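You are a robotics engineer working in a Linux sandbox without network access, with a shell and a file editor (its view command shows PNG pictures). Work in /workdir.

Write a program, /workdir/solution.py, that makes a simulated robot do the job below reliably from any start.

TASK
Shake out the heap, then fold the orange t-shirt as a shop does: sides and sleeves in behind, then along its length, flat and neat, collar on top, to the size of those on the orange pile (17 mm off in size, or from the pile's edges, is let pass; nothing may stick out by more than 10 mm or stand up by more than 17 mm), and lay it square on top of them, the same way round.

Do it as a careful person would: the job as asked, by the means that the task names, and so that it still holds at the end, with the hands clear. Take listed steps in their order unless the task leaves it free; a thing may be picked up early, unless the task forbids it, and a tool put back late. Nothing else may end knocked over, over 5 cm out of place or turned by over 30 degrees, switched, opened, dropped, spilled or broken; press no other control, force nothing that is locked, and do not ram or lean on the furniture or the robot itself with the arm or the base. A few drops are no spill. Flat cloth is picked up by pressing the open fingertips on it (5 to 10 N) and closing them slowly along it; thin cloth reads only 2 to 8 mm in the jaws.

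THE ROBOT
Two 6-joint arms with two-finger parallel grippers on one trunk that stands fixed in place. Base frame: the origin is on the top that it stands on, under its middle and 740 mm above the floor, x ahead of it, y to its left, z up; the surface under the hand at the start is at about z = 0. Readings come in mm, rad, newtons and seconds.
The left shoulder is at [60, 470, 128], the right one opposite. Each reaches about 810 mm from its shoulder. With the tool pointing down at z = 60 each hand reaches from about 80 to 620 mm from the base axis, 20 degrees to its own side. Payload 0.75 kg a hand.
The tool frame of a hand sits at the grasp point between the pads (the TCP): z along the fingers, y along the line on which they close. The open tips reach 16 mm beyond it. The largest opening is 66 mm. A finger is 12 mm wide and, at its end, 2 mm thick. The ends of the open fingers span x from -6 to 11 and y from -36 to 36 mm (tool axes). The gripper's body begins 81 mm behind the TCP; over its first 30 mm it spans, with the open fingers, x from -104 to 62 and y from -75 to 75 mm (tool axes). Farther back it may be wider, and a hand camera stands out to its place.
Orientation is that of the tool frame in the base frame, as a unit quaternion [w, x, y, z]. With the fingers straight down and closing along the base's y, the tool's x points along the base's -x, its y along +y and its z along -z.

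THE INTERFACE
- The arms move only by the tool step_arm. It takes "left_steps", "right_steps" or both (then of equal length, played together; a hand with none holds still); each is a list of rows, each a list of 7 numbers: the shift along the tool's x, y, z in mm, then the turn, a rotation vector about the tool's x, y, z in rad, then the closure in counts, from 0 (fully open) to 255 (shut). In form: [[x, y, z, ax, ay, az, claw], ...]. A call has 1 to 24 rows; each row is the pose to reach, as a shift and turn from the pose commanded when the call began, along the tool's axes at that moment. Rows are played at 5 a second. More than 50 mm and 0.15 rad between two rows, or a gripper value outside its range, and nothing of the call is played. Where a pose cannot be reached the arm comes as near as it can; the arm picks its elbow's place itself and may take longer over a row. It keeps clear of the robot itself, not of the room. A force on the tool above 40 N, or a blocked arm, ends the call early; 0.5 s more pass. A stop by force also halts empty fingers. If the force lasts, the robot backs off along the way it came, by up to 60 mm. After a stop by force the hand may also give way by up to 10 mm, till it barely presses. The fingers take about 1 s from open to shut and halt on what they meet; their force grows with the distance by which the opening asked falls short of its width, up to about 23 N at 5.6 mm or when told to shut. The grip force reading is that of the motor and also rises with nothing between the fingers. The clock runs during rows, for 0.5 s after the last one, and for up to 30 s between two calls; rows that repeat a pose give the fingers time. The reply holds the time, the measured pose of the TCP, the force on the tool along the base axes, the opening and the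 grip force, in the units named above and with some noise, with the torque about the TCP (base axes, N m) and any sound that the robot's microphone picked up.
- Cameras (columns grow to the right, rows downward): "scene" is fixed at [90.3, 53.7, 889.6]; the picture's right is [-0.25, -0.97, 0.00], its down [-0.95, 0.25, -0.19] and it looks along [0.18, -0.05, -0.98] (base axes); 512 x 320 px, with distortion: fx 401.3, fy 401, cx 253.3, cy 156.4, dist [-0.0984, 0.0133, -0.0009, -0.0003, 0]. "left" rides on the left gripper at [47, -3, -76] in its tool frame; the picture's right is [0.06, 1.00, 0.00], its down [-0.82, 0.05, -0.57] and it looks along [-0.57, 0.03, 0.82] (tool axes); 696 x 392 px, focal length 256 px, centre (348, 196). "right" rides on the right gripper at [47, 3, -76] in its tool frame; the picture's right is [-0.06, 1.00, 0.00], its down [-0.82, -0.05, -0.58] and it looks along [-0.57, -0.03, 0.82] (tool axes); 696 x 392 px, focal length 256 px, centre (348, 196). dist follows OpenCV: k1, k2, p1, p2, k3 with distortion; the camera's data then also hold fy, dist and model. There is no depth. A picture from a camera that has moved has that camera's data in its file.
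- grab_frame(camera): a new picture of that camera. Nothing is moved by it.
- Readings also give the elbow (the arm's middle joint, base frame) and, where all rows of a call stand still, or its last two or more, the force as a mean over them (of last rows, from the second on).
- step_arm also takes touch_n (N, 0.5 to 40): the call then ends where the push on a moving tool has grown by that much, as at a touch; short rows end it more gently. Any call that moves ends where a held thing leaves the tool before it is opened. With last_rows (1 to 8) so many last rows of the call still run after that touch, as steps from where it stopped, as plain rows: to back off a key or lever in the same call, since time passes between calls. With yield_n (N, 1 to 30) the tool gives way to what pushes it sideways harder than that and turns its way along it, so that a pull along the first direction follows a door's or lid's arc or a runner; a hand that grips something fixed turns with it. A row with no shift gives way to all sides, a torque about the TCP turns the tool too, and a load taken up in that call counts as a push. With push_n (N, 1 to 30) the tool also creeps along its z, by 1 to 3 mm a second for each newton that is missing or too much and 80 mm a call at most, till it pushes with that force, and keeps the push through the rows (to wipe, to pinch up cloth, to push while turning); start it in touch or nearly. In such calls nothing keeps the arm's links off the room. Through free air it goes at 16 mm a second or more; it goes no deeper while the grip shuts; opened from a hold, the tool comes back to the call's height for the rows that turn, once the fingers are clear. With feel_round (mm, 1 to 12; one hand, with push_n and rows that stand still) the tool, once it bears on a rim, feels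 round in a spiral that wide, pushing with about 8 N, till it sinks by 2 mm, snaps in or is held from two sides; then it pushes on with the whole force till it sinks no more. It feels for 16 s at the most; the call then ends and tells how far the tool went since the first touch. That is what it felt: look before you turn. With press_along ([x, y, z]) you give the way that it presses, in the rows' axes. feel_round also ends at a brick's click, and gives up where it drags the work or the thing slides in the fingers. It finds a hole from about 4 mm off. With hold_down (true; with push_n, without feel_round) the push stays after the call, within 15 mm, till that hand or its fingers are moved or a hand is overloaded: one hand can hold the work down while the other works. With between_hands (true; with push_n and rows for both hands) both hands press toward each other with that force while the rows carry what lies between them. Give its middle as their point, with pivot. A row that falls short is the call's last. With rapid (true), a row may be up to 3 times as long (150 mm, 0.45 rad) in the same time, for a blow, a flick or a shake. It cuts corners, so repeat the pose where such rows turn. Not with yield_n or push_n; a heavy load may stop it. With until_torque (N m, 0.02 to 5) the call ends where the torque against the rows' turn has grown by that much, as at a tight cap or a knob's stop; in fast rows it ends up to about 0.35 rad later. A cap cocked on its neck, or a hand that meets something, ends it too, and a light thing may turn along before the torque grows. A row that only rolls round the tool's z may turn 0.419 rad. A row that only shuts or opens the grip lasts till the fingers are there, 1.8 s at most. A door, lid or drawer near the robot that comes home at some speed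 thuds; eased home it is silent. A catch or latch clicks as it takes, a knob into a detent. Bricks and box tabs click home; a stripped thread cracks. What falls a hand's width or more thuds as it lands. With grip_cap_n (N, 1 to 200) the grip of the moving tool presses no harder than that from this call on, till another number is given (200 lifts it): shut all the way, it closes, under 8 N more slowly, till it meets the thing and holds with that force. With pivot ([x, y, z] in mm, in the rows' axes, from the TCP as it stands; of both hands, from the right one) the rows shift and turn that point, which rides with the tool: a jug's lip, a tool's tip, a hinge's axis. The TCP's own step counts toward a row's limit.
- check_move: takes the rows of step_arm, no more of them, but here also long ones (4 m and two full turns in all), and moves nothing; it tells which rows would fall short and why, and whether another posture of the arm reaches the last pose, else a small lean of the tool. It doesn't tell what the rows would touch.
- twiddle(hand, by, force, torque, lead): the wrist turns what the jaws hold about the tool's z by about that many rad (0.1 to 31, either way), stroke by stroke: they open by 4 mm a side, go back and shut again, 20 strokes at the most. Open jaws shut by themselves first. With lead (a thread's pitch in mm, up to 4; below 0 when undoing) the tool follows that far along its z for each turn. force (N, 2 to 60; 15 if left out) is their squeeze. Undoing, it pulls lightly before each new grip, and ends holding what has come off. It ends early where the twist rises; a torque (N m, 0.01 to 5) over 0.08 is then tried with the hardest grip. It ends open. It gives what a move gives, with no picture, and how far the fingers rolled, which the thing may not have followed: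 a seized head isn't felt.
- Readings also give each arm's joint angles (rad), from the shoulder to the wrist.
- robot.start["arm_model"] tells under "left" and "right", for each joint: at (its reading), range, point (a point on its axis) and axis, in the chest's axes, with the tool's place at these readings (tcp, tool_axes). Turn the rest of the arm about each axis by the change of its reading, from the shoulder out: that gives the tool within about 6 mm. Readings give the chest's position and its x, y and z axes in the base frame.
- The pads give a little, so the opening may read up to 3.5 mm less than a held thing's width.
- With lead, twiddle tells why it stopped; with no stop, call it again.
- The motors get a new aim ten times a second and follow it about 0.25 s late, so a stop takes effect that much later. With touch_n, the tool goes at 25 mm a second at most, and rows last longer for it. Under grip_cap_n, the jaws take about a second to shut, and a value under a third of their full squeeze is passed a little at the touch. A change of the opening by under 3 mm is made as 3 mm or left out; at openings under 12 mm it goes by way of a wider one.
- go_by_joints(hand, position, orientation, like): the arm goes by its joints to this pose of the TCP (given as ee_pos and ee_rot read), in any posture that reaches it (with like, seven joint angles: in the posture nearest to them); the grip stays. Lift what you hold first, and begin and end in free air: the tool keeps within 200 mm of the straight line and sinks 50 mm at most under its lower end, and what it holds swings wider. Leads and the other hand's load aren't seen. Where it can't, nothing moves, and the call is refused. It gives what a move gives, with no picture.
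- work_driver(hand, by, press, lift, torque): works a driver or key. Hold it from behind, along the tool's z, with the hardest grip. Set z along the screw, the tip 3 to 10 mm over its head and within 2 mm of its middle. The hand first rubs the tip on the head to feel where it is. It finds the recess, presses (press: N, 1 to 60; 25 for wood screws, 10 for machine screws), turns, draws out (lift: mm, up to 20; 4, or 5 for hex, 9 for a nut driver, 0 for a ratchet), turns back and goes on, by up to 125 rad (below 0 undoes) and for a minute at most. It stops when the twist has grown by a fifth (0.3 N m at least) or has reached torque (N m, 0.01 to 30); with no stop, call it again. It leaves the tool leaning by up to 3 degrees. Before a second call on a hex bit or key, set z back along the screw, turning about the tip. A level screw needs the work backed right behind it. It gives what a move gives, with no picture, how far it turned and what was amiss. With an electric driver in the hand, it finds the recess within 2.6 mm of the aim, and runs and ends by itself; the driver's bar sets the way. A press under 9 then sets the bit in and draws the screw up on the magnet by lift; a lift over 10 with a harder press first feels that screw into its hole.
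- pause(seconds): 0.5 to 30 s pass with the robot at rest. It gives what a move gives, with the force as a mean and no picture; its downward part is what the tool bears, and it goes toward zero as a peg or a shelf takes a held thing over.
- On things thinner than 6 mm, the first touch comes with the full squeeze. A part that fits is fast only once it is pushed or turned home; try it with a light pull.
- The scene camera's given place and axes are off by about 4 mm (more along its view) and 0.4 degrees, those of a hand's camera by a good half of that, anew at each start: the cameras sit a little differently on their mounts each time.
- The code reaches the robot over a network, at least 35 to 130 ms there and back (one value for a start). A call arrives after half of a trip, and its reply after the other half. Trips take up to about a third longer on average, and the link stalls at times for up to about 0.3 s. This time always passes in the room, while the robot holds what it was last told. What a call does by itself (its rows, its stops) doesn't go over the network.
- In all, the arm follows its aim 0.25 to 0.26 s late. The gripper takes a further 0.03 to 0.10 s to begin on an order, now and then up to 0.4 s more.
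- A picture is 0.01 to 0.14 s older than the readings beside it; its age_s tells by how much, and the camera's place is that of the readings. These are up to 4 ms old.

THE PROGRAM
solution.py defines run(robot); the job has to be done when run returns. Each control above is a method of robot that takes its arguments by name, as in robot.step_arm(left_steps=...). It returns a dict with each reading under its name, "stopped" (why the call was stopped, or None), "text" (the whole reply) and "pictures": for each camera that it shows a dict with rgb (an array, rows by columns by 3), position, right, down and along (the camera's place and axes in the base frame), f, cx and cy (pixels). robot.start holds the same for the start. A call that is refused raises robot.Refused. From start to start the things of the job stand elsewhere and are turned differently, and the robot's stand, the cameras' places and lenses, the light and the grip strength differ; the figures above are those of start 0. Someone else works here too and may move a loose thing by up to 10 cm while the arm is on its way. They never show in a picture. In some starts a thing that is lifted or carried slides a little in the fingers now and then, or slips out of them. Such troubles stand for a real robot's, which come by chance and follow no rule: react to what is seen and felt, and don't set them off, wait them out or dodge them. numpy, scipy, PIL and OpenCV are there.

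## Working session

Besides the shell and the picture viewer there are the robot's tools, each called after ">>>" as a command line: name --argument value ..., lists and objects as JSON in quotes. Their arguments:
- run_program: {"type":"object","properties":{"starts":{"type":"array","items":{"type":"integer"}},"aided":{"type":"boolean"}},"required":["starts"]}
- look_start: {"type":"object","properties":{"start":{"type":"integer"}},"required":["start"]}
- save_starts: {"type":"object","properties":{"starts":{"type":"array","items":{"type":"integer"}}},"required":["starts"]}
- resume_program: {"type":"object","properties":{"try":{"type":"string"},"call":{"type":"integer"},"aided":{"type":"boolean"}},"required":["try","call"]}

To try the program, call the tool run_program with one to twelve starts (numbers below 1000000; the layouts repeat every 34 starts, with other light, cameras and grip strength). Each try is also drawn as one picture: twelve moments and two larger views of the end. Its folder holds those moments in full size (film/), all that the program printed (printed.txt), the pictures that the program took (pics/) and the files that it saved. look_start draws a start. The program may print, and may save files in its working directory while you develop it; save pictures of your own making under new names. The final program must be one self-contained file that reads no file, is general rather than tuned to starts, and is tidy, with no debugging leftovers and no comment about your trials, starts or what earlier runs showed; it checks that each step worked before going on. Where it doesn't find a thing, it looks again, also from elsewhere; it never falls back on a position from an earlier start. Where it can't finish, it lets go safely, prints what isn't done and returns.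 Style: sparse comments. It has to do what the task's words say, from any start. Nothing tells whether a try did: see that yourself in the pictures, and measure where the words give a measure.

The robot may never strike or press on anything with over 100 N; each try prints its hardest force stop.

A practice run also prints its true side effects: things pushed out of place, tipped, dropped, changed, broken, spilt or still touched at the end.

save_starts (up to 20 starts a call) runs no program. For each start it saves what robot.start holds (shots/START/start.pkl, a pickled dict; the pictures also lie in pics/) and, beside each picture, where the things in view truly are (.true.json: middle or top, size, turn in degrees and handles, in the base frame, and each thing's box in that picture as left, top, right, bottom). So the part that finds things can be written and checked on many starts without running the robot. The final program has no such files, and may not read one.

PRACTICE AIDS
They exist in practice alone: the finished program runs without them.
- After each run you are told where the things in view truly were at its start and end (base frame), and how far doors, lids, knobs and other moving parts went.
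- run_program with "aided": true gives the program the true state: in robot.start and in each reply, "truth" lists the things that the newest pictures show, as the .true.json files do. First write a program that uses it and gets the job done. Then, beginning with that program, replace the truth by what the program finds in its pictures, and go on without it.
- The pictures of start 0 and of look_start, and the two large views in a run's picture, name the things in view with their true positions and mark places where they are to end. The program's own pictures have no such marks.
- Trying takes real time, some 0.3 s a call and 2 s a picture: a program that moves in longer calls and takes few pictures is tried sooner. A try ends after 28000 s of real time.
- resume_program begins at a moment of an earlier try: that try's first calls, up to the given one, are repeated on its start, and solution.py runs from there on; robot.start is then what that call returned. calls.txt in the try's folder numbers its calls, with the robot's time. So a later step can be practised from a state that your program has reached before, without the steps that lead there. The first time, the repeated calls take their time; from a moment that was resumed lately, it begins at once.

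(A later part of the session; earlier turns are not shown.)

```bash
cd /workdir; cat g/a_core.py g/b_see.py
```

```text
"""Shakes out a t-shirt, folds it as a shop does and lays it on the pile. Lengths in mm, angles in rad."""
import contextlib
import itertools
import math
import re

import cv2
import numpy as np
from scipy.spatial.transform import Rotation

HANDS = ("left", "right")
SIDE = {"left": 1, "right": -1}
SHOULDER = {"left": np.array([60.0, 470.0, 128.0]), "right": np.array([60.0, -470.0, 128.0])}
MAST_TOP = np.array([-140.0, 0.0, 680.0])
X, Y = np.eye(2)
DOWN = np.diag([-1.0, 1.0, -1.0])
OPEN, SHUT = 0, 255
TIP = 16.0
EYE = np.array([47.0, 0.0, -92.0])
# The gripper and wrist as balls, in tool axes from the fingertips.
BALLS = np.array([(0, 57, -112), (0, -57, -112), (-80, 0, -120), (-80, 0, -152), (40, 0, -100), (0, 0, -120), (0, 0, -170), (0, 0, -216)], float)
RADII = np.array([24, 24, 29, 30, 24, 40, 40, 42], float)

# Landmarks of the flat shirt as (from the hem, from the centre line).
HEM, ARMPIT, CUFF_LOW, CUFF, SEAM, COLLAR, NAPE = np.array(
    [(0, 154), (250, 150), (238, 180), (305, 232), (385, 150), (430, 58), (414, 0)], float)
# Length and width of a folded shirt, of the pile's outline without the collar's points, and of the board under it.
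FOLDED, PILE, BOARD = np.array([(229, 189), (212, 178), (280, 230)], float)
PILE_TOP = 50.0
# The size folded to, and how far from the fold a folded shirt turns when it is towed by that.
LENGTH, WIDTH, AXLE = 226.0, 182.0, 160.0


class Failed(Exception):
    pass


def vec(*a):
    return np.array(a, float)


def xyz(p, z):
    return vec(p[0], p[1], z)


def norm(v):
    return np.linalg.norm(v, axis=-1)


def unit(v):
    return v / max(norm(v), 1e-9)


def wrap(a):
    return (a + math.pi) % (2 * math.pi) - math.pi


def heading(a):
    return np.stack([np.cos(a), np.sin(a)], -1)


def angle_of(v):
    return np.arctan2(v[..., 1], v[..., 0])


def left_of(u):
    return np.stack([-u[..., 1], u[..., 0]], -1)


def turned(v, angle):
    return math.cos(angle) * v + math.sin(angle) * left_of(v)


def counts(width):
    return SHUT * (1 - width / 66)


def spin(axes, *angles):
    angles = np.stack(np.broadcast_arrays(*angles), -1)
    return Rotation.from_euler(axes, angles.reshape(-1, len(axes))).as_matrix().reshape(*angles.shape[:-1], 3, 3)


def tool(yaw, pitch=0.0):
    """Tool axes facing `yaw`, jaws closing across it, the fingers swung forward by `pitch`."""
    return spin("ZY", yaw, -pitch) @ DOWN


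def edge_tool(yaw, facing, lean, pitch=0.0):
    """Jaws closing along `yaw`, the fingers leaning that way; facing +1 faces to the right of it."""
    return spin("ZY", yaw, -lean) @ tool(-facing * math.pi / 2, pitch)


def swung(R, toward, angle):
    """The tool axes R with the fingers swung toward a level direction."""
    return Rotation.from_rotvec(angle * vec(toward[1], -toward[0], 0)).as_matrix() @ R


def turn_between(a, b):
    return Rotation.from_matrix(a.T @ b).as_rotvec()


class Frame:
    """Table axes: v points along `yaw`, u to the left of it."""

    def __init__(self, origin, yaw):
        self.origin, self.yaw = np.asarray(origin, float), yaw
        self.v = heading(yaw)
        self.u = left_of(self.v)

    def at(self, s, t):
        return self.origin + np.multiply.outer(s, self.u) + np.multiply.outer(t, self.v)

    def of(self, p):
        return (p - self.origin) @ self.u, (p - self.origin) @ self.v

    def moved(self, s, t=0.0, turn=0.0):
        return Frame(self.origin + np.asarray(s)[..., None] * self.u + np.asarray(t)[..., None] * self.v, self.yaw + turn)

    def ways(self, ways):
        """Fingertips and tool axes given in this frame's axes, in the base's."""
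        tips, R, cost = ways
        Q = spin("ZY", self.yaw, 0)[..., None, :, :]
        return (Q @ tips[..., None])[..., 0] + (self.origin @ np.eye(2, 3))[..., None, :], Q @ R, cost


class Pose:
    """Where the fingertips are, the tool's axes and the closure."""

    def __init__(self, tip, R, grip=SHUT):
        self.tip, self.R, self.grip = np.array(tip, float), np.array(R, float), grip

    def but(self, by=(0, 0, 0), grip=None):
        return Pose(self.tip + by, self.R, self.grip if grip is None else grip)

    def toward(self, other, t):
        R = self.R @ Rotation.from_rotvec(t * turn_between(self.R, other.R)).as_matrix()
        return Pose(self.tip + t * (other.tip - self.tip), R, self.grip + t * (other.grip - self.grip))

    @property
    def tcp(self):
        return self.tip - TIP * self.R[:, 2]


class Arms:
    """Base-frame motion on top of step_arm. When mirrored, left and right swap in all that is read and sent."""

    def __init__(self, robot):
        self.robot, self.now = robot, robot.start
        self.flip, self.name = vec(1, 1, 1), {h: h for h in HANDS}
        self.cmd = {h: self.measured(h, OPEN if self.opening(h) > 30 else SHUT) for h in HANDS}

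    def mirror(self):
        m = vec(1, -1, 1)
        other = dict(zip(HANDS, HANDS[::-1]))
        self.flip, self.name = self.flip * m, {h: self.name[other[h]] for h in HANDS}
        self.cmd = {other[h]: Pose(P.tip * m, P.R * np.outer(m, m), P.grip) for h, P in self.cmd.items()}

    def read(self, h, what):
        return np.array(self.now[f"{self.name[h]}_{what}"], float)

    def measured(self, h, grip=SHUT):
        R = Rotation.from_quat(np.roll(self.read(h, "ee_rot"), -1)).as_matrix() * np.outer(self.flip, self.flip)
        return Pose(self.read(h, "ee_pos") * self.flip + TIP * R[:, 2], R, grip)

    def tip(self, h):
        return self.measured(h).tip

    def force(self, h):
        return self.read(h, "force") * self.flip

    def opening(self, h):
        return float(self.read(h, "opening"))

    def picture(self, camera):
        camera = self.name.get(camera, camera)
        cam = dict(self.robot.grab_frame(camera=camera)["pictures"][camera])
        return {**cam, **{k: np.array(cam[k], float) * self.flip for k in ("position", "right", "down", "along")}}

    def rows(self, legs, step, turn):
        """Cuts legs ({hand: Pose}, with an optional least row count "n") into rows."""
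        hands = [h for h in HANDS if any(h in leg for leg in legs)]
        at, rows = {h: self.cmd[h] for h in hands}, []
        for leg in legs:
            to = {h: leg.get(h, at[h]) for h in hands}
            n = max([leg.get("n", 1)] + [math.ceil(max(
                norm(to[h].tcp - at[h].tcp) / step, norm(turn_between(at[h].R, to[h].R)) / turn) - 1e-6) for h in hands])
            rows += [{h: at[h].toward(to[h], (k + 1) / n) for h in hands} for k in range(n)]
            at = to
        return rows

    def go(self, *legs, **options):
        """Plays the legs; False if the arms were stopped or fell short."""
        step, turn = (135, 0.4) if options.get("rapid") else (44, 0.135)
        rows = [{h: within_reach(h, P) for h, P in row.items()} for row in self.rows(legs, step, turn)]
        rows = self.rows(rows, step + 4, turn + 0.01)
        return all(self.play(rows[k:k + 24], **options) for k in range(0, len(rows), 24))

    def play(self, rows, **options):
        steps = {}
        for h in rows[0]:
            c = self.cmd[h]
            steps[self.name[h] + "_steps"] = [
                [*map(float, c.R.T @ (r[h].tcp - c.tcp) * self.flip),
                 *map(float, turn_between(c.R, r[h].R) * self.flip * self.flip[1]), int(round(r[h].grip))] for r in rows]
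        way = options.get("press_along", vec(0, 0, 1))
        if "press_along" in options:
            options["press_along"] = [float(v) for v in way * self.flip]
        self.now = self.robot.step_arm(**steps, **options)
        stopped, text = self.now["stopped"], self.now["text"]
        short = [int(k) for k in re.findall(r"out of reach[^\n]*?row (\d+)", text)]
        for h in rows[0]:
            last = rows[min(short) - 1 if short else -1][h]
            if stopped or self.name[h] + " hand out of reach" in text:
                last = self.measured(h, last.grip)
            elif "push_n" in options:
                down = last.R @ way
                last = last.but(by=down * (self.tip(h)[2] - 9 - last.tip[2]) / down[2])
            self.cmd[h] = last
        trace(self, rows, options)  # DEBUG
        return not (stopped or short)


def project(cam, P):
    P = P - cam["position"]
    z = np.maximum(P @ cam["along"], 1e-3)
    x, y = P @ cam["right"] / z, P @ cam["down"] / z
    if cam.get("dist") is not None:
        k1, k2, p1, p2, k3 = cam["dist"]
        r2 = np.minimum(x * x + y * y, 2.0)
        g = 1 + r2 * (k1 + r2 * (k2 + r2 * k3))
        x, y = x * g + 2 * p1 * x * y + p2 * (r2 + 2 * x * x), y * g + p1 * (r2 + 2 * y * y) + 2 * p2 * x * y
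    return np.stack([cam["f"] * x + cam["cx"], cam.get("fy", cam["f"]) * y + cam["cy"]], -1)


def patch(centre, radius, res=2.0, yaw=0.0):
    """A square grid of table points; its first index runs along `yaw`, its second to the left of that."""
    k = np.arange(-radius, radius + res / 2, res)
    return centre + k[:, None, None] * heading(yaw) + k[None, :, None] * left_of(heading(yaw))


def depth_in(P, centre, yaw, size):
    """How far points lie inside a rectangle; negative outside it."""
    d = heading(yaw)
    a, b = size[0] / 2 - abs((P - centre) @ d), size[1] / 2 - abs((P - centre) @ left_of(d))
    return np.where((a < 0) & (b < 0), -np.hypot(a, b), np.minimum(a, b))


def climb(score, start, steps, rounds=5):
    """Pattern search for the maximum of `score`."""
    x, best = np.array(start, float), score(np.array(start, float))
    for steps in np.multiply.outer(0.5 ** np.arange(rounds), np.diag(steps)):
        for _ in range(12):
            value, y = max(((score(x + s), x + s) for s in (*steps, *-steps)), key=lambda o: o[0])
            if value <= best:
                break
            best, x = value, y
    return x, best


class Picture:
    """A camera picture sorted into layers: +1 where orange (or blue), -1 where not, 0 where the robot hides it."""

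    def __init__(self, cam):
        self.cam = cam
        rgb = cv2.GaussianBlur(cam["rgb"].astype(np.float32), (0, 0), 0.7) + 3
        warm, bright = np.log(rgb[..., 0] / rgb[..., 2]), rgb.max(-1)
        light = np.percentile(bright, 85)
        plain = (bright > 0.45 * light) & (warm > -0.25) & (warm < 0.5)
        warm -= np.median(warm[plain]) if plain.sum() > 500 else 0.1
        orange, blue = np.clip((warm - 0.45) / 0.25, -1, 1), np.clip((-warm - 0.25) / 0.12, -1, 1)
        dark = (bright < 0.36 * light) & (orange < 0.5) & ((blue < 0.5) | (bright < 0.2 * light))
        dark = cv2.dilate(cv2.morphologyEx(dark.astype(np.uint8), cv2.MORPH_OPEN, np.ones((3, 3))), np.ones((5, 5)))
        seen = 1 - dark.astype(np.float32)
        self.layers = {"orange": orange * seen, "blue": blue * seen, "seen": seen, "light": np.log(rgb[..., 0])}

    def at(self, P, z, layer="orange"):
        uv = project(self.cam, np.stack(np.broadcast_arrays(P[..., 0], P[..., 1], z), -1)).clip(-9, 9999).astype(np.float32)
        uv = uv.reshape(-1, P.shape[-2] if P.ndim > 1 else 1, 2)
        return cv2.remap(self.layers[layer], uv, None, cv2.INTER_LINEAR).reshape(P.shape[:-1])

    def lifted(self, P, z, to):
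        """Where the sight lines to points at height z pass the height `to`."""
        eye = self.cam["position"]
        return eye[:2] + (P - eye[:2]) * (eye[2] - to) / (eye[2] - z)


class Map:
    """Pictures read as one map of cloth that reaches from z - half to z + half: +1 on it, -1 off it, 0 where none shows it."""

    def __init__(self, pictures, z, half=0.0, pile=None):
        self.pictures, self.z, self.half, self.pile = list(pictures), z, half, pile

    def at(self, P, layer="orange"):
        found, unseen = np.zeros(P.shape[:-1], np.float32), np.ones(P.shape[:-1], bool)
        for picture in self.pictures:
            value, seen = picture.at(P, self.z, layer), picture.at(P, self.z, "seen") > 0.99
            if self.half and layer == "orange":
                value = np.minimum(*(picture.at(P, self.z + k * self.half) for k in (-1, 1)))
            if self.pile and layer == "orange":
                size = (self.pile.origin, self.pile.yaw, PILE + 38)
                value[np.maximum(depth_in(P, *size), depth_in(picture.lifted(P, self.z, PILE_TOP), *size)) > 0] = -1
            found[unseen & seen] = value[unseen & seen]
            unseen &= ~seen
        return found

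    def add(self, picture, centre):
        """Adds a hand's picture, its camera turned so that it agrees with the others round `centre`."""
        P, cam = patch(centre, 200, 5.0), picture.cam
        known = self.at(P)

        def agreement(turn):
            Q = Rotation.from_rotvec(turn).as_matrix()
            picture.cam = {**cam, **{k: Q @ cam[k] for k in ("right", "down", "along")}}
            return (picture.at(P, self.z) * known - abs(picture.at(P, self.z) * known)).sum() - 3e3 * turn @ turn

        agreement(climb(agreement, (0, 0, 0), (0.04, 0.04, 0.04))[0])
        self.pictures.append(picture)

    def shows(self, P):
        return self.at(P, "seen") > 0.5

    def rim(self, inside, out, far=120):
        """Where the cloth ends on the way from `inside` along `out`; None if that is not seen."""
        s = self.at(inside + np.arange(0, far, 1.0)[:, None] * out)
        off = np.flatnonzero(np.convolve(s < -0.3, np.ones(6), "valid") == 6)
        on = np.flatnonzero(s[:off[0]] > 0.2) if len(off) else []
        if not len(on) or off[0] - on[-1] > 8:
            return None
        return inside + (on[-1] + off[0]) / 2 * out

    def edge(self, inside, out, half, far=120):
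        """A straight piece of outline as (point, outward normal), sought across +-half; None if not seen."""
        along = left_of(out)
        found = [self.rim(inside + s * along, out, far) for s in np.linspace(-half, half, 21)]
        found = np.array([p - inside for p in found if p is not None]).reshape(-1, 2)
        if len(found) < 8:
            return None
        s, d = found @ along, found @ out
        i, j = np.triu_indices(len(s), 3)
        slope = np.median((d[j] - d[i]) / (s[j] - s[i]))
        return inside + np.median(d - slope * s) * out, unit(out - slope * along)

    def outline(self, centre, radius, res=1.5):
        """The outline of the largest piece of cloth round `centre`; None if there is none."""
        mask = cv2.morphologyEx((self.at(patch(centre, radius, res)) > 0).astype(np.uint8), cv2.MORPH_OPEN, np.ones((3, 3)))
        largest = max(cv2.findContours(mask, cv2.RETR_EXTERNAL, cv2.CHAIN_APPROX_NONE)[0], key=cv2.contourArea, default=None)
        if largest is None or cv2.contourArea(largest) * res**2 < 2500:
            return None
        return largest[:, 0, ::-1] * res - radius + centre


class Overlay:
    """A picture read as a map of a folded shirt that is partly on the pile; orange that the bare pile showed tells nothing."""

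    def __init__(self, picture, bare, surface):
        self.pictures, self.surface = (picture, bare), surface

    def at(self, P):
        levels = [[picture.at(P, self.surface(P) + z) for picture in self.pictures] for z in (6, 18)]
        return np.minimum(*(np.where(before > -0.6, np.minimum(now, 0), now) for now, before in levels))


def meet(a, b):
    return np.linalg.solve(np.array([a[1], b[1]]), [a[0] @ a[1], b[0] @ b[1]])


def shift_between(wide, close, centre, guess, reach=28, radius=70):
    """How far from its place in `wide` the outline round `centre` lies in `close`."""
    near = patch(centre, radius)
    known = (wide.at(near) * np.exp(-norm(near - centre) ** 2 / (2 * 36.0**2))).astype(np.float32)
    shifts, best = patch(vec(0, 0), reach), (-np.inf, guess)
    for yaw in (0, -0.05, 0.05, -0.1, 0.1):
        seen = close.at(patch(centre + guess, radius + reach, yaw=yaw))
        fit = cv2.matchTemplate(seen, known, cv2.TM_CCORR) - cv2.matchTemplate(abs(seen), abs(known), cv2.TM_CCORR)
        fit = fit / (abs(known).sum() + 1) - 5e-5 * norm(shifts) ** 2 - 0.6 * yaw**2
        k = np.unravel_index(fit.argmax(), fit.shape)
        if fit[k] > best[0]:
            best = fit[k], guess + turned(shifts[k], yaw)
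    return best[1]


def follow(before, after, F, guess, first, last, doubt):
    """Where the cloth between two stations along F has gone from one map to the next, expected within `doubt` of the guess."""
    s, t = np.meshgrid(np.arange(first, last, 3.0), np.arange(-130, 131, 3.0))
    known = before.at(F.at(s, t))

    def frame(x):
        return guess.moved(x[0], x[1], (x[1] - x[2]) / 200)

    def score(x):
        both = known * after.at(frame(x).at(s, t))
        return (both - abs(both)).sum() - 20 * norm(vec(x[0], x[1], x[2] - x[1]) / doubt) ** 2

    starts = [(0, t * doubt[1], t * doubt[1] + k * doubt[2]) for t in (-1, 0, 1) for k in (-1.5, 0, 1.5)]
    return frame(climb(score, max(starts, key=lambda x: score(vec(*x))), (12, 12, 12))[0])
```

```bash
cd /workdir; cat g/c_find.py g/d_plan.py g/e_hands.py
```

```text
def find_limit(picture):
    """How far ahead the table reaches and whether a wall stands there; None if that is not seen."""
    xs = np.arange(400, 800, 2.0)
    P = np.stack(np.meshgrid(xs, np.arange(-420, 420, 6.0), indexing="ij"), -1)
    bare = (picture.at(P, 0) < -0.99) & (picture.at(P, 0, "blue") < -0.5)
    slope = np.diff(picture.at(P, 0, "light"), axis=0)
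    light = np.cumsum([np.median(s[m]) if m.sum() > 5 else 0 for s, m in zip(slope, bare[1:] & bare[:-1])])
    fallen = np.flatnonzero(light[:-18] - light[18:] > 0.15)
    if not len(fallen):
        return None
    k = fallen[0] + 18
    low = k + np.argmin(light[k:k + 12])
    if light[k - 6] - light[k] > 0.12 and light[low:low + 12].max() - light[low] < 0.06:
        return xs[k], False
    return xs[low], True


def spot_pile(pictures):
    """A rough place for the pile, by the blue board under it; None if no board is in view."""
    P, T = patch(vec(200, 0), 700, 6.0), patch(vec(0, 0), 198, 6.0)
    view = Map(pictures, 15)
    orange, blue = view.at(P), view.at(P, "blue")
    bare = ((orange < 0) & (blue < 0)).astype(np.float32)
    if (blue > 0.5).sum() < 25:
        return None
    best = (0, None)
    for yaw in np.arange(0, math.pi, 0.13):
        board, shirts = (np.clip(depth_in(T, 0, yaw, size) / 6 + 0.5, 0, 1).astype(np.float32) for size in (BOARD, PILE))
        rim, middle, wrong = (cv2.matchTemplate(a, b, cv2.TM_CCORR) for a, b in (
            (blue.clip(0), 2 * board - 3 * shirts), (orange.clip(0), shirts), (bare, board)))
        fit = np.minimum(rim + 0.3 * middle, 4 * np.minimum(rim, middle)) - wrong
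        k = np.unravel_index(fit.argmax(), fit.shape)
        if fit[k] > best[0]:
            best = fit[k], Frame(P[k[0] + 33, k[1] + 33], yaw)
    return best[1]


def fit_pile(picture, guess):
    """The pile's frame that best explains its silhouette, and the share of that which is seen."""
    P = patch(guess.origin, 200, 2.5)
    P = P[abs(depth_in(P, guess.origin, guess.yaw, PILE)) < 60]
    seen, levels = picture.at(P[None], 30)[0], [picture.lifted(P, 30, z) for z in (19, 41)]

    def frame(x):
        return Frame(guess.origin + x[:2], guess.yaw + x[2] / 100)

    def score(x):
        F = frame(x)
        depth = np.maximum(*(depth_in(Q, F.origin, F.yaw, PILE - 36) for Q in levels)) + 18
        return seen @ np.clip(depth / 4, -1, 1) - 0.02 * (x * x) @ (1, 1, 3)

    F = frame(climb(score, (0, 0, 0), (8, 8, 6))[0])
    rim = abs(depth_in(P, F.origin, F.yaw, PILE)) < 12
    return F, float((picture.at(P[None], 30, "seen")[0][rim] > 0.5).mean()) if rim.any() else 0.0


def toward_collar(picture, pile):
    """The pile's frame with v toward the collar, which is the end that shows dark lines."""
    lines = []
    for F in (pile, Frame(pile.origin, wrap(pile.yaw + math.pi))):
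        P = patch(F.at(0, 60), 36, 1.5, F.yaw)
        light = picture.at(P, PILE_TOP, "light")
        light = cv2.GaussianBlur(light, (0, 0), 1.5) - cv2.GaussianBlur(light, (0, 0), 5)
        cloth = cv2.erode(picture.at(P, PILE_TOP), np.ones((17, 17))) > 0.5
        lines.append((light[cloth].std() if cloth.mean() > 0.2 else 0.015, F))
    log("collar lines", [round(float(v), 4) for v, _ in lines])  # DEBUG
    return max(lines, key=lambda o: o[0])[1]


def farthest_ends(outline):
    hull = cv2.convexHull(outline.astype(np.float32))[:, 0].astype(float)
    i, j = np.unravel_index(norm(hull[:, None] - hull).argmax(), (len(hull),) * 2)
    return hull[i], hull[j]


def corner(view, tip, radius=32):
    """The middle of the cloth round a corner of its outline."""
    P = patch(tip, radius)
    P = P[(view.at(P) > 0) & (norm(P - tip) < radius)]
    return P.mean(0) if len(P) else tip


def fit_shirt(view, guess):
    """The frame (origin in the middle of the hem) that fits the shirt's far half, and how well, up to 1."""
    line = np.array([(0, 0), HEM, ARMPIT, CUFF_LOW, CUFF, SEAM, COLLAR])
    marks, signs = [], []
    for a, b, weight in zip(line, line[1:], (0.7, 1, 0.3, 0.3, 0.5, 1)):
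        along = a + np.arange(0, 1, 6 / norm(b - a))[:, None] * (b - a)
        for off in (-26, -14, -5, 5, 14, 26):
            marks.append(along + off * left_of(unit(b - a)))
            signs.append(np.full(len(along), -weight * np.sign(off)))
    marks, signs = np.concatenate(marks), np.concatenate(signs)
    middle = guess.at(200, 120)

    def frame(x):
        return Frame(middle + x[:2] + turned(guess.origin - middle, x[2] / 200), guess.yaw + x[2] / 200)

    def score(x):
        return view.at(frame(x).at(*marks.T)) @ signs / abs(signs).sum()

    starts = sorted(itertools.product(range(-100, 101, 25), range(-100, 101, 25), range(-120, 121, 30)), key=lambda x: -score(vec(*x)))
    x, fit = max((climb(score, x, (10, 10, 10), 4) for x in starts[:4]), key=lambda o: o[1])
    return frame(x), fit


def find_hem(view, outline):
    """The two corners of the hem and the way from it into the shirt; None unless it lies free."""
    hull, found = cv2.approxPolyDP(cv2.convexHull(outline.astype(np.float32)), 3, True)[:, 0].astype(float), []
    for a, b in itertools.permutations(hull, 2):
        F = Frame((a + b) / 2, angle_of(b - a))
        if not 260 < norm(b - a) < 340 or F.of(outline)[0].min() < -40:
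            continue
        hem = view.edge(F.at(45, 0), -F.u, 125, 80)
        sides = [view.edge(F.at(36, k * 110), k * F.v, 20, 80) for k in (-1, 1)]
        if hem and all(sides) and max(abs(side[1] @ hem[1]) for side in sides) < 0.5:
            corners = [meet(hem, side) for side in sides]
            gaps = [norm(outline - p).min() for p in (*corners, *np.linspace(*corners, 7))]
            found.append((max(gaps) + abs(norm(corners[0] - corners[1]) - 2 * HEM[1]) / 2, corners, -hem[1]))
    flaw, corners, inward = min(found, key=lambda o: o[0], default=(99, None, None))
    log("hem flaw", round(flaw))  # DEBUG
    return (corners, inward) if flaw < 36 else None


def collar_point(outline, F, t):
    """The point of the collar that stands out most, looked for about `t` from the frame's axis."""
    s, across = F.of(outline)
    return outline[np.argmax(np.where(abs(across - t) < 32, s + 0.05 * across, -1e9))]


def neckline(view, point, F):
    """How clearly the deep neckline of the shirt's front runs from the collar's far point."""
    best = 0.0
    for skew, depth in itertools.product((-0.15, 0, 0.15), (56, 64, 72)):
        G = Frame(point, F.yaw + skew)
        r, a = np.meshgrid(np.linspace(0.65, 1.4, 26), np.linspace(0.4, 1.15, 16))
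        P = G.at(-depth * r * np.sin(a), 56 * (r * np.cos(a) - 1))
        light = cv2.blur(view.at(P, "light"), (3, 3))
        for k in range(9, 16):
            dip = np.minimum(light[:, k - 7:k - 3].max(1), light[:, k + 4:k + 8].max(1)) - light[:, k]
            best = max(best, np.percentile(dip, 25))
    return best


def wrist_and_elbow(h, tip, R):
    """Where wrist and elbow are for a pose, and its margin to the arm's limits, roughly in mm."""
    w = tip - 216 * R[..., 2] - SHOULDER[h]
    d, r = norm(w), norm(w[..., :2])
    c = d.clip(50, 605)
    up = np.arctan2(w[..., 2], r) + np.arccos((306**2 + c * c - 300**2) / (2 * 306 * c))
    out, z = w * (1, 1, 0) / (r[..., None] + 1e-9), vec(0, 0, 1)
    elbow = 306 * (np.cos(up)[..., None] * out + np.sin(up)[..., None] * z)
    fore = (w * (c / d)[..., None] - elbow) / 300
    side = np.cross(z, out)
    along, across, over = ((a[..., None] * R).sum(-2) for a in (fore, side, np.cross(fore, side)))
    q2, q4 = math.pi / 2 - up - 0.196, np.arctan2(across[..., 2], -over[..., 2])
    q5, q6 = np.arccos(along[..., 2].clip(-1, 1)), np.arctan2(-along[..., 1], -along[..., 0])
    slack = np.min([602 - d, d - 196, r - 45, 300 * (1.21 - q2), 200 * (2.16 - q5), 200 * (q5 - 0.25),
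                    200 * (2.6 - abs(q4)), 200 * (2.9 - abs(q6)), elbow[..., 0] + 125, 125 - SIDE[h] * elbow[..., 1]], 0)
    return w + SHOULDER[h], elbow + SHOULDER[h], slack


def body(tip, R):
    return tip[..., None, :] + BALLS @ np.swapaxes(R, -1, -2)


def gap(a, b):
    """The room between two grippers, each given as (tips, axes)."""
    return (norm(body(*a)[..., None, :] - body(*b)[..., None, :, :]) - RADII[:, None] - RADII).min((-1, -2))


def short_of(margin, wanted=20):
    return (wanted - margin).clip(0) + 3 * (-margin).clip(0)


def leanings(tip, R, step=0.4, most=1.2, dislike=25):
    """Ways to be at a place, as (tips, axes, costs): R itself and R leant to any side."""
    w = patch(vec(0, 0), most, step).reshape(-1, 2)
    w = np.pad(w[norm(w) < most + 0.05], ((0, 0), (0, 1)))
    return np.broadcast_to(tip, w.shape), Rotation.from_rotvec(w).as_matrix() @ R, dislike * norm(w)


def within_reach(h, P):
    if wrist_and_elbow(h, P.tip, P.R)[2] > 3:
        return P
    tips, R, cost = leanings(P.tip, P.R, 0.05)
    return Pose(P.tip, R[np.argmin(cost + 5 * short_of(wrist_and_elbow(h, tips, R)[2], 4))], P.grip)


class Site:
    """A place to grip, by a point of the cloth's edge and the way inward from it.

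    With `facing` (+1 or -1) the outer finger goes under the edge; without, both fingers pinch `depth` inside it.
    A grip that reads less than `thick` has missed some layers."""

    def __init__(self, edge, inward, facing=0, pitch=0.0, depth=15, width=44, lean=0.15, z=0.0, skew=0.24, thick=1.2):
        self.edge, self.inward, self.facing, self.z = np.array(edge, float), inward, facing, z
        self.pitch, self.depth, self.width, self.lean, self.skew, self.thick = pitch, depth, width, lean, skew, thick

    def ways(self, skews=5, pitches=17):
        skew, pitch = (a.ravel() for a in np.meshgrid(np.linspace(-self.skew, self.skew, skews), np.linspace(-0.8, 0.8, pitches)))
        yaw, cost = angle_of(self.inward) + skew, 7 * abs(skew) / self.skew + 12 * abs(pitch - self.pitch)
        if not self.facing:
            return np.tile(xyz(self.edge + self.depth * self.inward, self.z), (len(yaw), 1)), tool(yaw, pitch), cost
        R = edge_tool(yaw, self.facing, self.lean, pitch)
        return xyz(self.edge - 9 * self.inward, self.z) + self.facing * self.width / 2 * R[..., 1], R, cost


class Room:
    """What the hands and the shirt have to keep clear of."""

    def __init__(self):
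        self.limit, self.wall, self.pile, self.top = 480.0, True, None, PILE_TOP

    def free(self, P, foot=100):
        """How far table points lie from the table's ends and from the robot's feet."""
        back = np.maximum(P[..., 0] + 40, 25 - self.off_board(P))
        return np.min([self.limit - P[..., 0], back, norm(P) - 48, *(norm(P - s[:2]) - foot for s in SHOULDER.values())], 0)

    def off_board(self, P):
        return -depth_in(P, self.pile.origin, self.pile.yaw, BOARD)

    def surface(self, P):
        """The height at which cloth lies that hangs down from the pile."""
        return PILE_TOP * np.clip(1 + depth_in(P, self.pile.origin, self.pile.yaw, FOLDED + 10) / 85, 0, 1)

    def margin(self, h, tip, R):
        wrist, elbow, slack = wrist_and_elbow(h, tip, R)
        arm = wrist[..., None, :] + (elbow - wrist)[..., None, :] * vec(0.2, 0.33, 0.6)[:, None]
        C = np.concatenate([body(tip, R), arm], -2)
        flat, z = C[..., :2], C[..., 2]
        up = unit(MAST_TOP)
        far = [z + 12, norm(C - (C @ up)[..., None] * up) - 22, np.hypot((norm(flat) - 45).clip(0), (z - 50).clip(0)),
               *(np.hypot((norm(flat - s[:2]) - 68).clip(0), (z - 190).clip(0)) for s in SHOULDER.values())]
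        if self.wall:
            far.append(self.limit - 5 - C[..., 0])
        if self.pile:
            beside = -depth_in(flat, self.pile.origin, self.pile.yaw, FOLDED)
            far.append(np.hypot(beside.clip(0), (z - self.top).clip(0)) + 6)
        foot = np.maximum(np.minimum(norm(tip[..., :2] - SHOULDER[h][:2]) - 112, norm(tip[..., :2]) - 55), tip[..., 2] - 90)
        before_mast = np.maximum(wrist[..., 0] + 20, SIDE[h] * tip[..., 1])
        return np.min([slack, foot, before_mast, (np.min(far, 0) - np.append(RADII, (70, 70, 36))).min(-1)], 0)

    def strain(self, ways, F=None, via=((0, 0, 40),)):
        """How badly each choice among the hands' ways suits, come to by `via`; F holds the frames they are given in."""
        costs = []
        for h, way in ways.items():
            tips, R, cost = F.ways(way) if F else way
            costs.append(cost + short_of(np.min([self.margin(h, tips + by, R) for by in ((0, 0, 0), *via)], 0)))
        if len(ways) == 1:
            return costs[0][..., None]
        a, b = ways.values()
        return costs[0][..., :, None] + costs[1][..., None, :] + short_of(gap((a[0][:, None], a[1][:, None]), b[:2]), 14)

    def best(self, ways, **options):
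        strain = self.strain(ways, **options)
        picks = np.unravel_index(strain.argmin(), strain.shape)
        log("    strain", round(strain.min()))  # DEBUG
        return {h: Pose(w[0][k], w[1][k]) for (h, w), k in zip(ways.items(), picks)}

    def aim(self, h, tip, R, grip=SHUT):
        """The pose with the fingertips at `tip`, leaning from R no more than reach and room demand."""
        tips, R, cost = leanings(tip, R, 0.1)
        return Pose(tip, R[np.argmin(cost + short_of(self.margin(h, tips, R)))], grip)

    def clear(self, h, P):
        """The pose, shifted and leant as little as keeps the arm clear."""
        by = np.array(list(itertools.product(range(-120, 121, 40), range(-120, 121, 40), (0, 60))))
        tips, R, cost = leanings(P.tip, P.R, 0.2, 0.8)
        cost = cost + 0.2 * norm(by)[:, None] + short_of(self.margin(h, tips + by[:, None], np.broadcast_to(R, (len(by), *R.shape))))
        i, j = np.unravel_index(cost.argmin(), cost.shape)
        return Pose(P.tip + by[i], R[j], P.grip)

    def apart(self, leg):
        """The leg, with the two grippers leant away from each other if they would meet."""
        if not all(h in leg for h in HANDS) or gap(*((leg[h].tip, leg[h].R) for h in HANDS)) > 5:
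            return leg
        poses = self.best({h: leanings(leg[h].tip, leg[h].R, 0.15, 0.6) for h in HANDS}, via=())
        return {**leg, **{h: P.but(grip=leg[h].grip) for h, P in poses.items()}}

    def place(self, cost, centre, yaw):
        """The frame round the preferred one that has the least cost."""
        best = vec(0, 0, 0)
        for span, n in (((200, 200, 0.6), (9, 9, 7)), ((36, 36, 0.14), (5, 5, 5))):
            x = best + np.stack(np.meshgrid(*map(np.linspace, np.negative(span), span, n)), -1).reshape(-1, 3)
            total = cost(Frame(centre + x[:, :2], yaw + x[:, 2])) + 0.08 * norm(x[:, :2]) + 30 * abs(x[:, 2])
            best = x[total.argmin()]
        log("    place", np.round(centre + best[:2]), round(yaw + best[2], 2), "cost", round(total.min()))  # DEBUG
        return Frame(centre + best[:2], yaw + best[2])


def seen(found, what):
    if found is None:
        raise Failed(f"{what} is not to be seen")
    return found


class Hands(Arms):
    """Takes hold of cloth, carries it and lets it go."""

    def __init__(self, robot):
        super().__init__(robot)
        self.room, self.holding, self.laid = Room(), set(), False
        self.aim = self.room.aim
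        # Where each hand's readings put a point, less where the scene camera puts it.
        self.offset = {h: vec(0, 0) for h in HANDS}

    def move(self, *legs, **options):
        """Plays the legs; where an arm falls short, it goes on with those that follow."""
        legs = [self.room.apart(leg) for leg in legs]

        def distance(leg):
            return max(norm(self.tip(h) - leg[h].tip) for h in HANDS if h in leg)

        for attempt in range(3):
            arrived = self.go(*legs, **options)
            if any(self.opening(h) < 1.2 for h in self.holding):
                raise Failed("the shirt slipped out of a hand")
            if arrived or distance(legs[-1]) < 15:
                return
            if attempt and self.now["stopped"]:
                break
            legs = legs[np.argmin([distance(leg) for leg in legs]) + 1:] or legs[-1:]
        if distance(legs[-1]) > 30:
            raise Failed("an arm did not get where it should")

    def travel(self, poses, *then):
        """Goes through free air, each hand swinging round its shoulder and rolling the way that its wrist can."""
        n = 2 + int(max(norm(P.tip - self.cmd[h].tip) for h, P in poses.items()) / 90)
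        legs = [{} for _ in range(n - 1)]
        for h, P in poses.items():
            ends = []
            for Q in (self.cmd[h], P):
                out = (Q.tip - SHOULDER[h])[:2]
                yaw = angle_of(out) + wrap(math.atan2(-Q.R[1, 0] - Q.R[0, 1], Q.R[1, 1] - Q.R[0, 0]) - angle_of(out))
                ends.append((vec(angle_of(out), norm(out), yaw), Pose(Q.tip, spin("ZY", -yaw, 0) @ Q.R, Q.grip)))
            (a, A), (b, B) = ends
            for k, leg in enumerate(legs, 1):
                (bearing, radius, yaw), M = a + (b - a) * k / n, A.toward(B, k / n)
                z = max(M.tip[2], min(190, 100 + 50 * min(k, n - k))) if n > 4 else M.tip[2]
                leg[h] = self.room.clear(h, Pose(xyz(SHOULDER[h][:2] + radius * heading(bearing), z), spin("ZY", yaw, 0) @ M.R, P.grip))
        self.move(*legs, poses, *then)

    def park(self, hands=HANDS):
        poses = {h: Pose((300, 530 * SIDE[h], 250), tool(-0.9 * SIDE[h]), OPEN) for h in hands}
        poses = {h: P for h, P in poses.items() if norm(self.cmd[h].tip - P.tip) > 5}
        if poses:
            self.travel(poses)

    def settle(self, tips, tries=1):
        """Brings the fingertips as they are read to these places."""
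        for attempt in range(tries):
            if attempt and all(norm((p - self.tip(h))[:2]) < 4 for h, p in tips.items()):
                break
            poses = {h: self.aim(h, self.cmd[h].tip + np.clip(p - self.tip(h), -30, 30), self.cmd[h].R) for h, p in tips.items()}
            self.go({**self.room.apart(poses), "n": 2})

    def hover(self, poses, height=24):
        legs = [{h: P.but(by=(0, 0, z)) for h, P in poses.items()} for z in (height + 20, height)]
        if any(norm(self.cmd[h].tip - P.tip) > 90 for h, P in poses.items()):
            self.travel({h: self.aim(h, P.tip + (0, 0, 110), P.R, P.grip) for h, P in poses.items()}, *legs)
        else:
            self.move(*legs)
        # A press leaves the arm's aim at an unknown height, so take it anew from the readings.
        for h in poses:
            self.cmd[h] = self.cmd[h].but(by=(0, 0, self.tip(h)[2] - 3 - self.cmd[h].tip[2]))

    def locate(self, h, view, site, first):
        """Where the hand's own camera puts the site's edge point."""
        close = Map([Picture(self.picture(h))], view.z, view.half)
        if first:
            self.offset[h] = shift_between(view, close, site.edge, self.offset[h] / 2)
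        edge, n = site.edge + self.offset[h], site.inward
        rim = close.edge(edge + 22 * n, -n, 8, 60)
        log("    align", h, np.round(self.offset[h]), "rim", rim and round((rim[0] - edge) @ n, 1))  # DEBUG
        return rim[0] if rim and abs((rim[0] - edge) @ n) < (6 if first else 30) else edge

    def press_and_shut(self, poses, force):
        """Presses the open fingertips down at these poses and shuts them slowly along what they rest on."""
        options, above = {"push_n": force}, {}
        for h, P in poses.items():
            up = P.R[:, 2] / P.R[2, 2]
            if len(poses) == 1:
                up, options["press_along"] = vec(0, 0, 1), -self.cmd[h].R[2]
            above[h] = P.but(by=13 * up + xyz(np.clip(self.cmd[h].tip - self.tip(h), -6, 6), 0))
        legs = [{**above, "n": 2}, {**above, "n": 6}]
        for k in range(1, 10):
            t = min(k / 7, 1)
            legs.append({h: P.but(by=t * vec(0, 0, -33 * (1 - P.grip / SHUT) * abs(P.R[2, 1])) + 0.8 * (-1) ** k * P.R[:, 0],
                                  grip=P.grip + t * (SHUT - P.grip)) for h, P in above.items()})
        if not self.go(*legs, **options):
            self.go({**{h: self.cmd[h].but(grip=SHUT, by=(0, 0, -6)) for h in poses}, "n": 2})

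    def grab(self, view, sites, lift=30):
        """Grips at the sites and lifts. Gives, by hand, the edge point beside the tips and how far inside it they shut."""
        todo, grips = dict(sites), {}
        for attempt in range(3):
            poses = {h: P.but(grip=counts(todo[h].width)) for h, P in self.room.best({h: s.ways() for h, s in todo.items()}).items()}
            self.hover({h: P.but(by=xyz(self.offset[h], 0)) for h, P in poses.items()})
            edges = {h: self.locate(h, view, s, attempt == 0) if view else s.edge + self.offset[h] for h, s in todo.items()}
            self.press_and_shut({h: P.but(by=xyz(edges[h] - todo[h].edge, 0)) for h, P in poses.items()}, 5 + attempt)
            for h, s in todo.items():
                depth = (self.tip(h)[:2] - edges[h]) @ s.inward
                grips[h] = self.tip(h)[:2] - depth * s.inward, depth
            self.go({h: within_reach(h, Pose(xyz(self.cmd[h].tip, s.z + lift), self.cmd[h].R)) for h, s in todo.items()})
            for h in todo:  # DEBUG
                self.picture(h)  # DEBUG
                log("GRIP", h, "op", self.opening(h), "in", round(grips[h][1]), "side", round((grips[h][0] - edges[h]) @ left_of(todo[h].inward)))  # DEBUG
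            self.holding |= {h for h, s in todo.items() if self.opening(h) >= (s.thick if attempt < 2 else 1.2)}
            todo = {h: s for h, s in todo.items() if h not in self.holding}
            if not todo:
                return grips
            for h, s in todo.items():
                s.width, s.depth, s.lean = min(s.width + 6, 64), s.depth + (12 if self.opening(h) >= 1.2 else 4), (0.3, 0.0, 0.0)[attempt]
            partly = [h for h in todo if self.opening(h) >= 1.2]
            if partly:
                self.move({h: self.cmd[h].but(by=(0, 0, 14 - lift)) for h in partly})
                self.release({h: -todo[h].inward for h in partly})
        raise Failed("the fingers did not get the cloth")

    def release(self, outward, width=32, back=32):
        """Opens the jaws, the lower finger staying where it is, and draws them out level."""
        self.holding -= set(outward)
        opened = {h: self.cmd[h].but(grip=counts(width), by=xyz(3 * d, 0) + 0.4 * width * self.cmd[h].R[2, 1] * self.cmd[h].R[:, 1])
                  for h, d in outward.items()}
        clear = {}
        for h, P in opened.items():
            tip = P.tip + xyz(back * outward[h], 10)
            if self.room.off_board(tip[:2]) < 22:
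                tip[2] = max(tip[2], np.interp(self.room.off_board(tip[:2]), (0, 22), (72, 35)))
            clear[h] = self.aim(h, tip, P.R, P.grip)
        self.go({**opened, "n": 2}, self.room.apart({**clear, "n": 3}))
        self.rise(outward)

    def rise(self, hands):
        up = {}
        for h in hands:
            P = self.cmd[h]
            out = (P.tip - SHOULDER[h])[:2]
            up[h] = self.aim(h, P.tip + xyz(unit(out) * np.interp(norm(out), (120, 170, 700, 770), (50, 0, 0, -60)), 90), P.R, P.grip)
        self.go(self.room.apart(up))

    def shake(self, *shifts):
        top = {h: self.cmd[h] for h in HANDS}
        self.move(*[{h: P.but(by=by) for h, P in top.items()} for by in (*shifts, (0, 0, 0), (0, 0, 0))], rapid=True)

    def span(self):
        return (self.tip("left") - self.tip("right")) * (1, 1, 0)

    def stretch(self, limit):
        """Draws the hands apart until they stay behind their aim as the cloth pulls; gives their distance."""
        apart, least = norm((self.cmd["left"].tip - self.cmd["right"].tip)[:2]), None
        while apart < limit - 1:
            step = min(50, limit - apart)
            self.move({h: self.cmd[h].but(by=SIDE[h] * step / 2 * unit(self.span())) for h in HANDS})
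            apart += step
            behind = apart - norm(self.span())
            log("    stretch", round(apart), round(behind))  # DEBUG
            least = min(behind, 18 if least is None else least)
            if behind > least + 20:
                return norm(self.span())
        return apart
```

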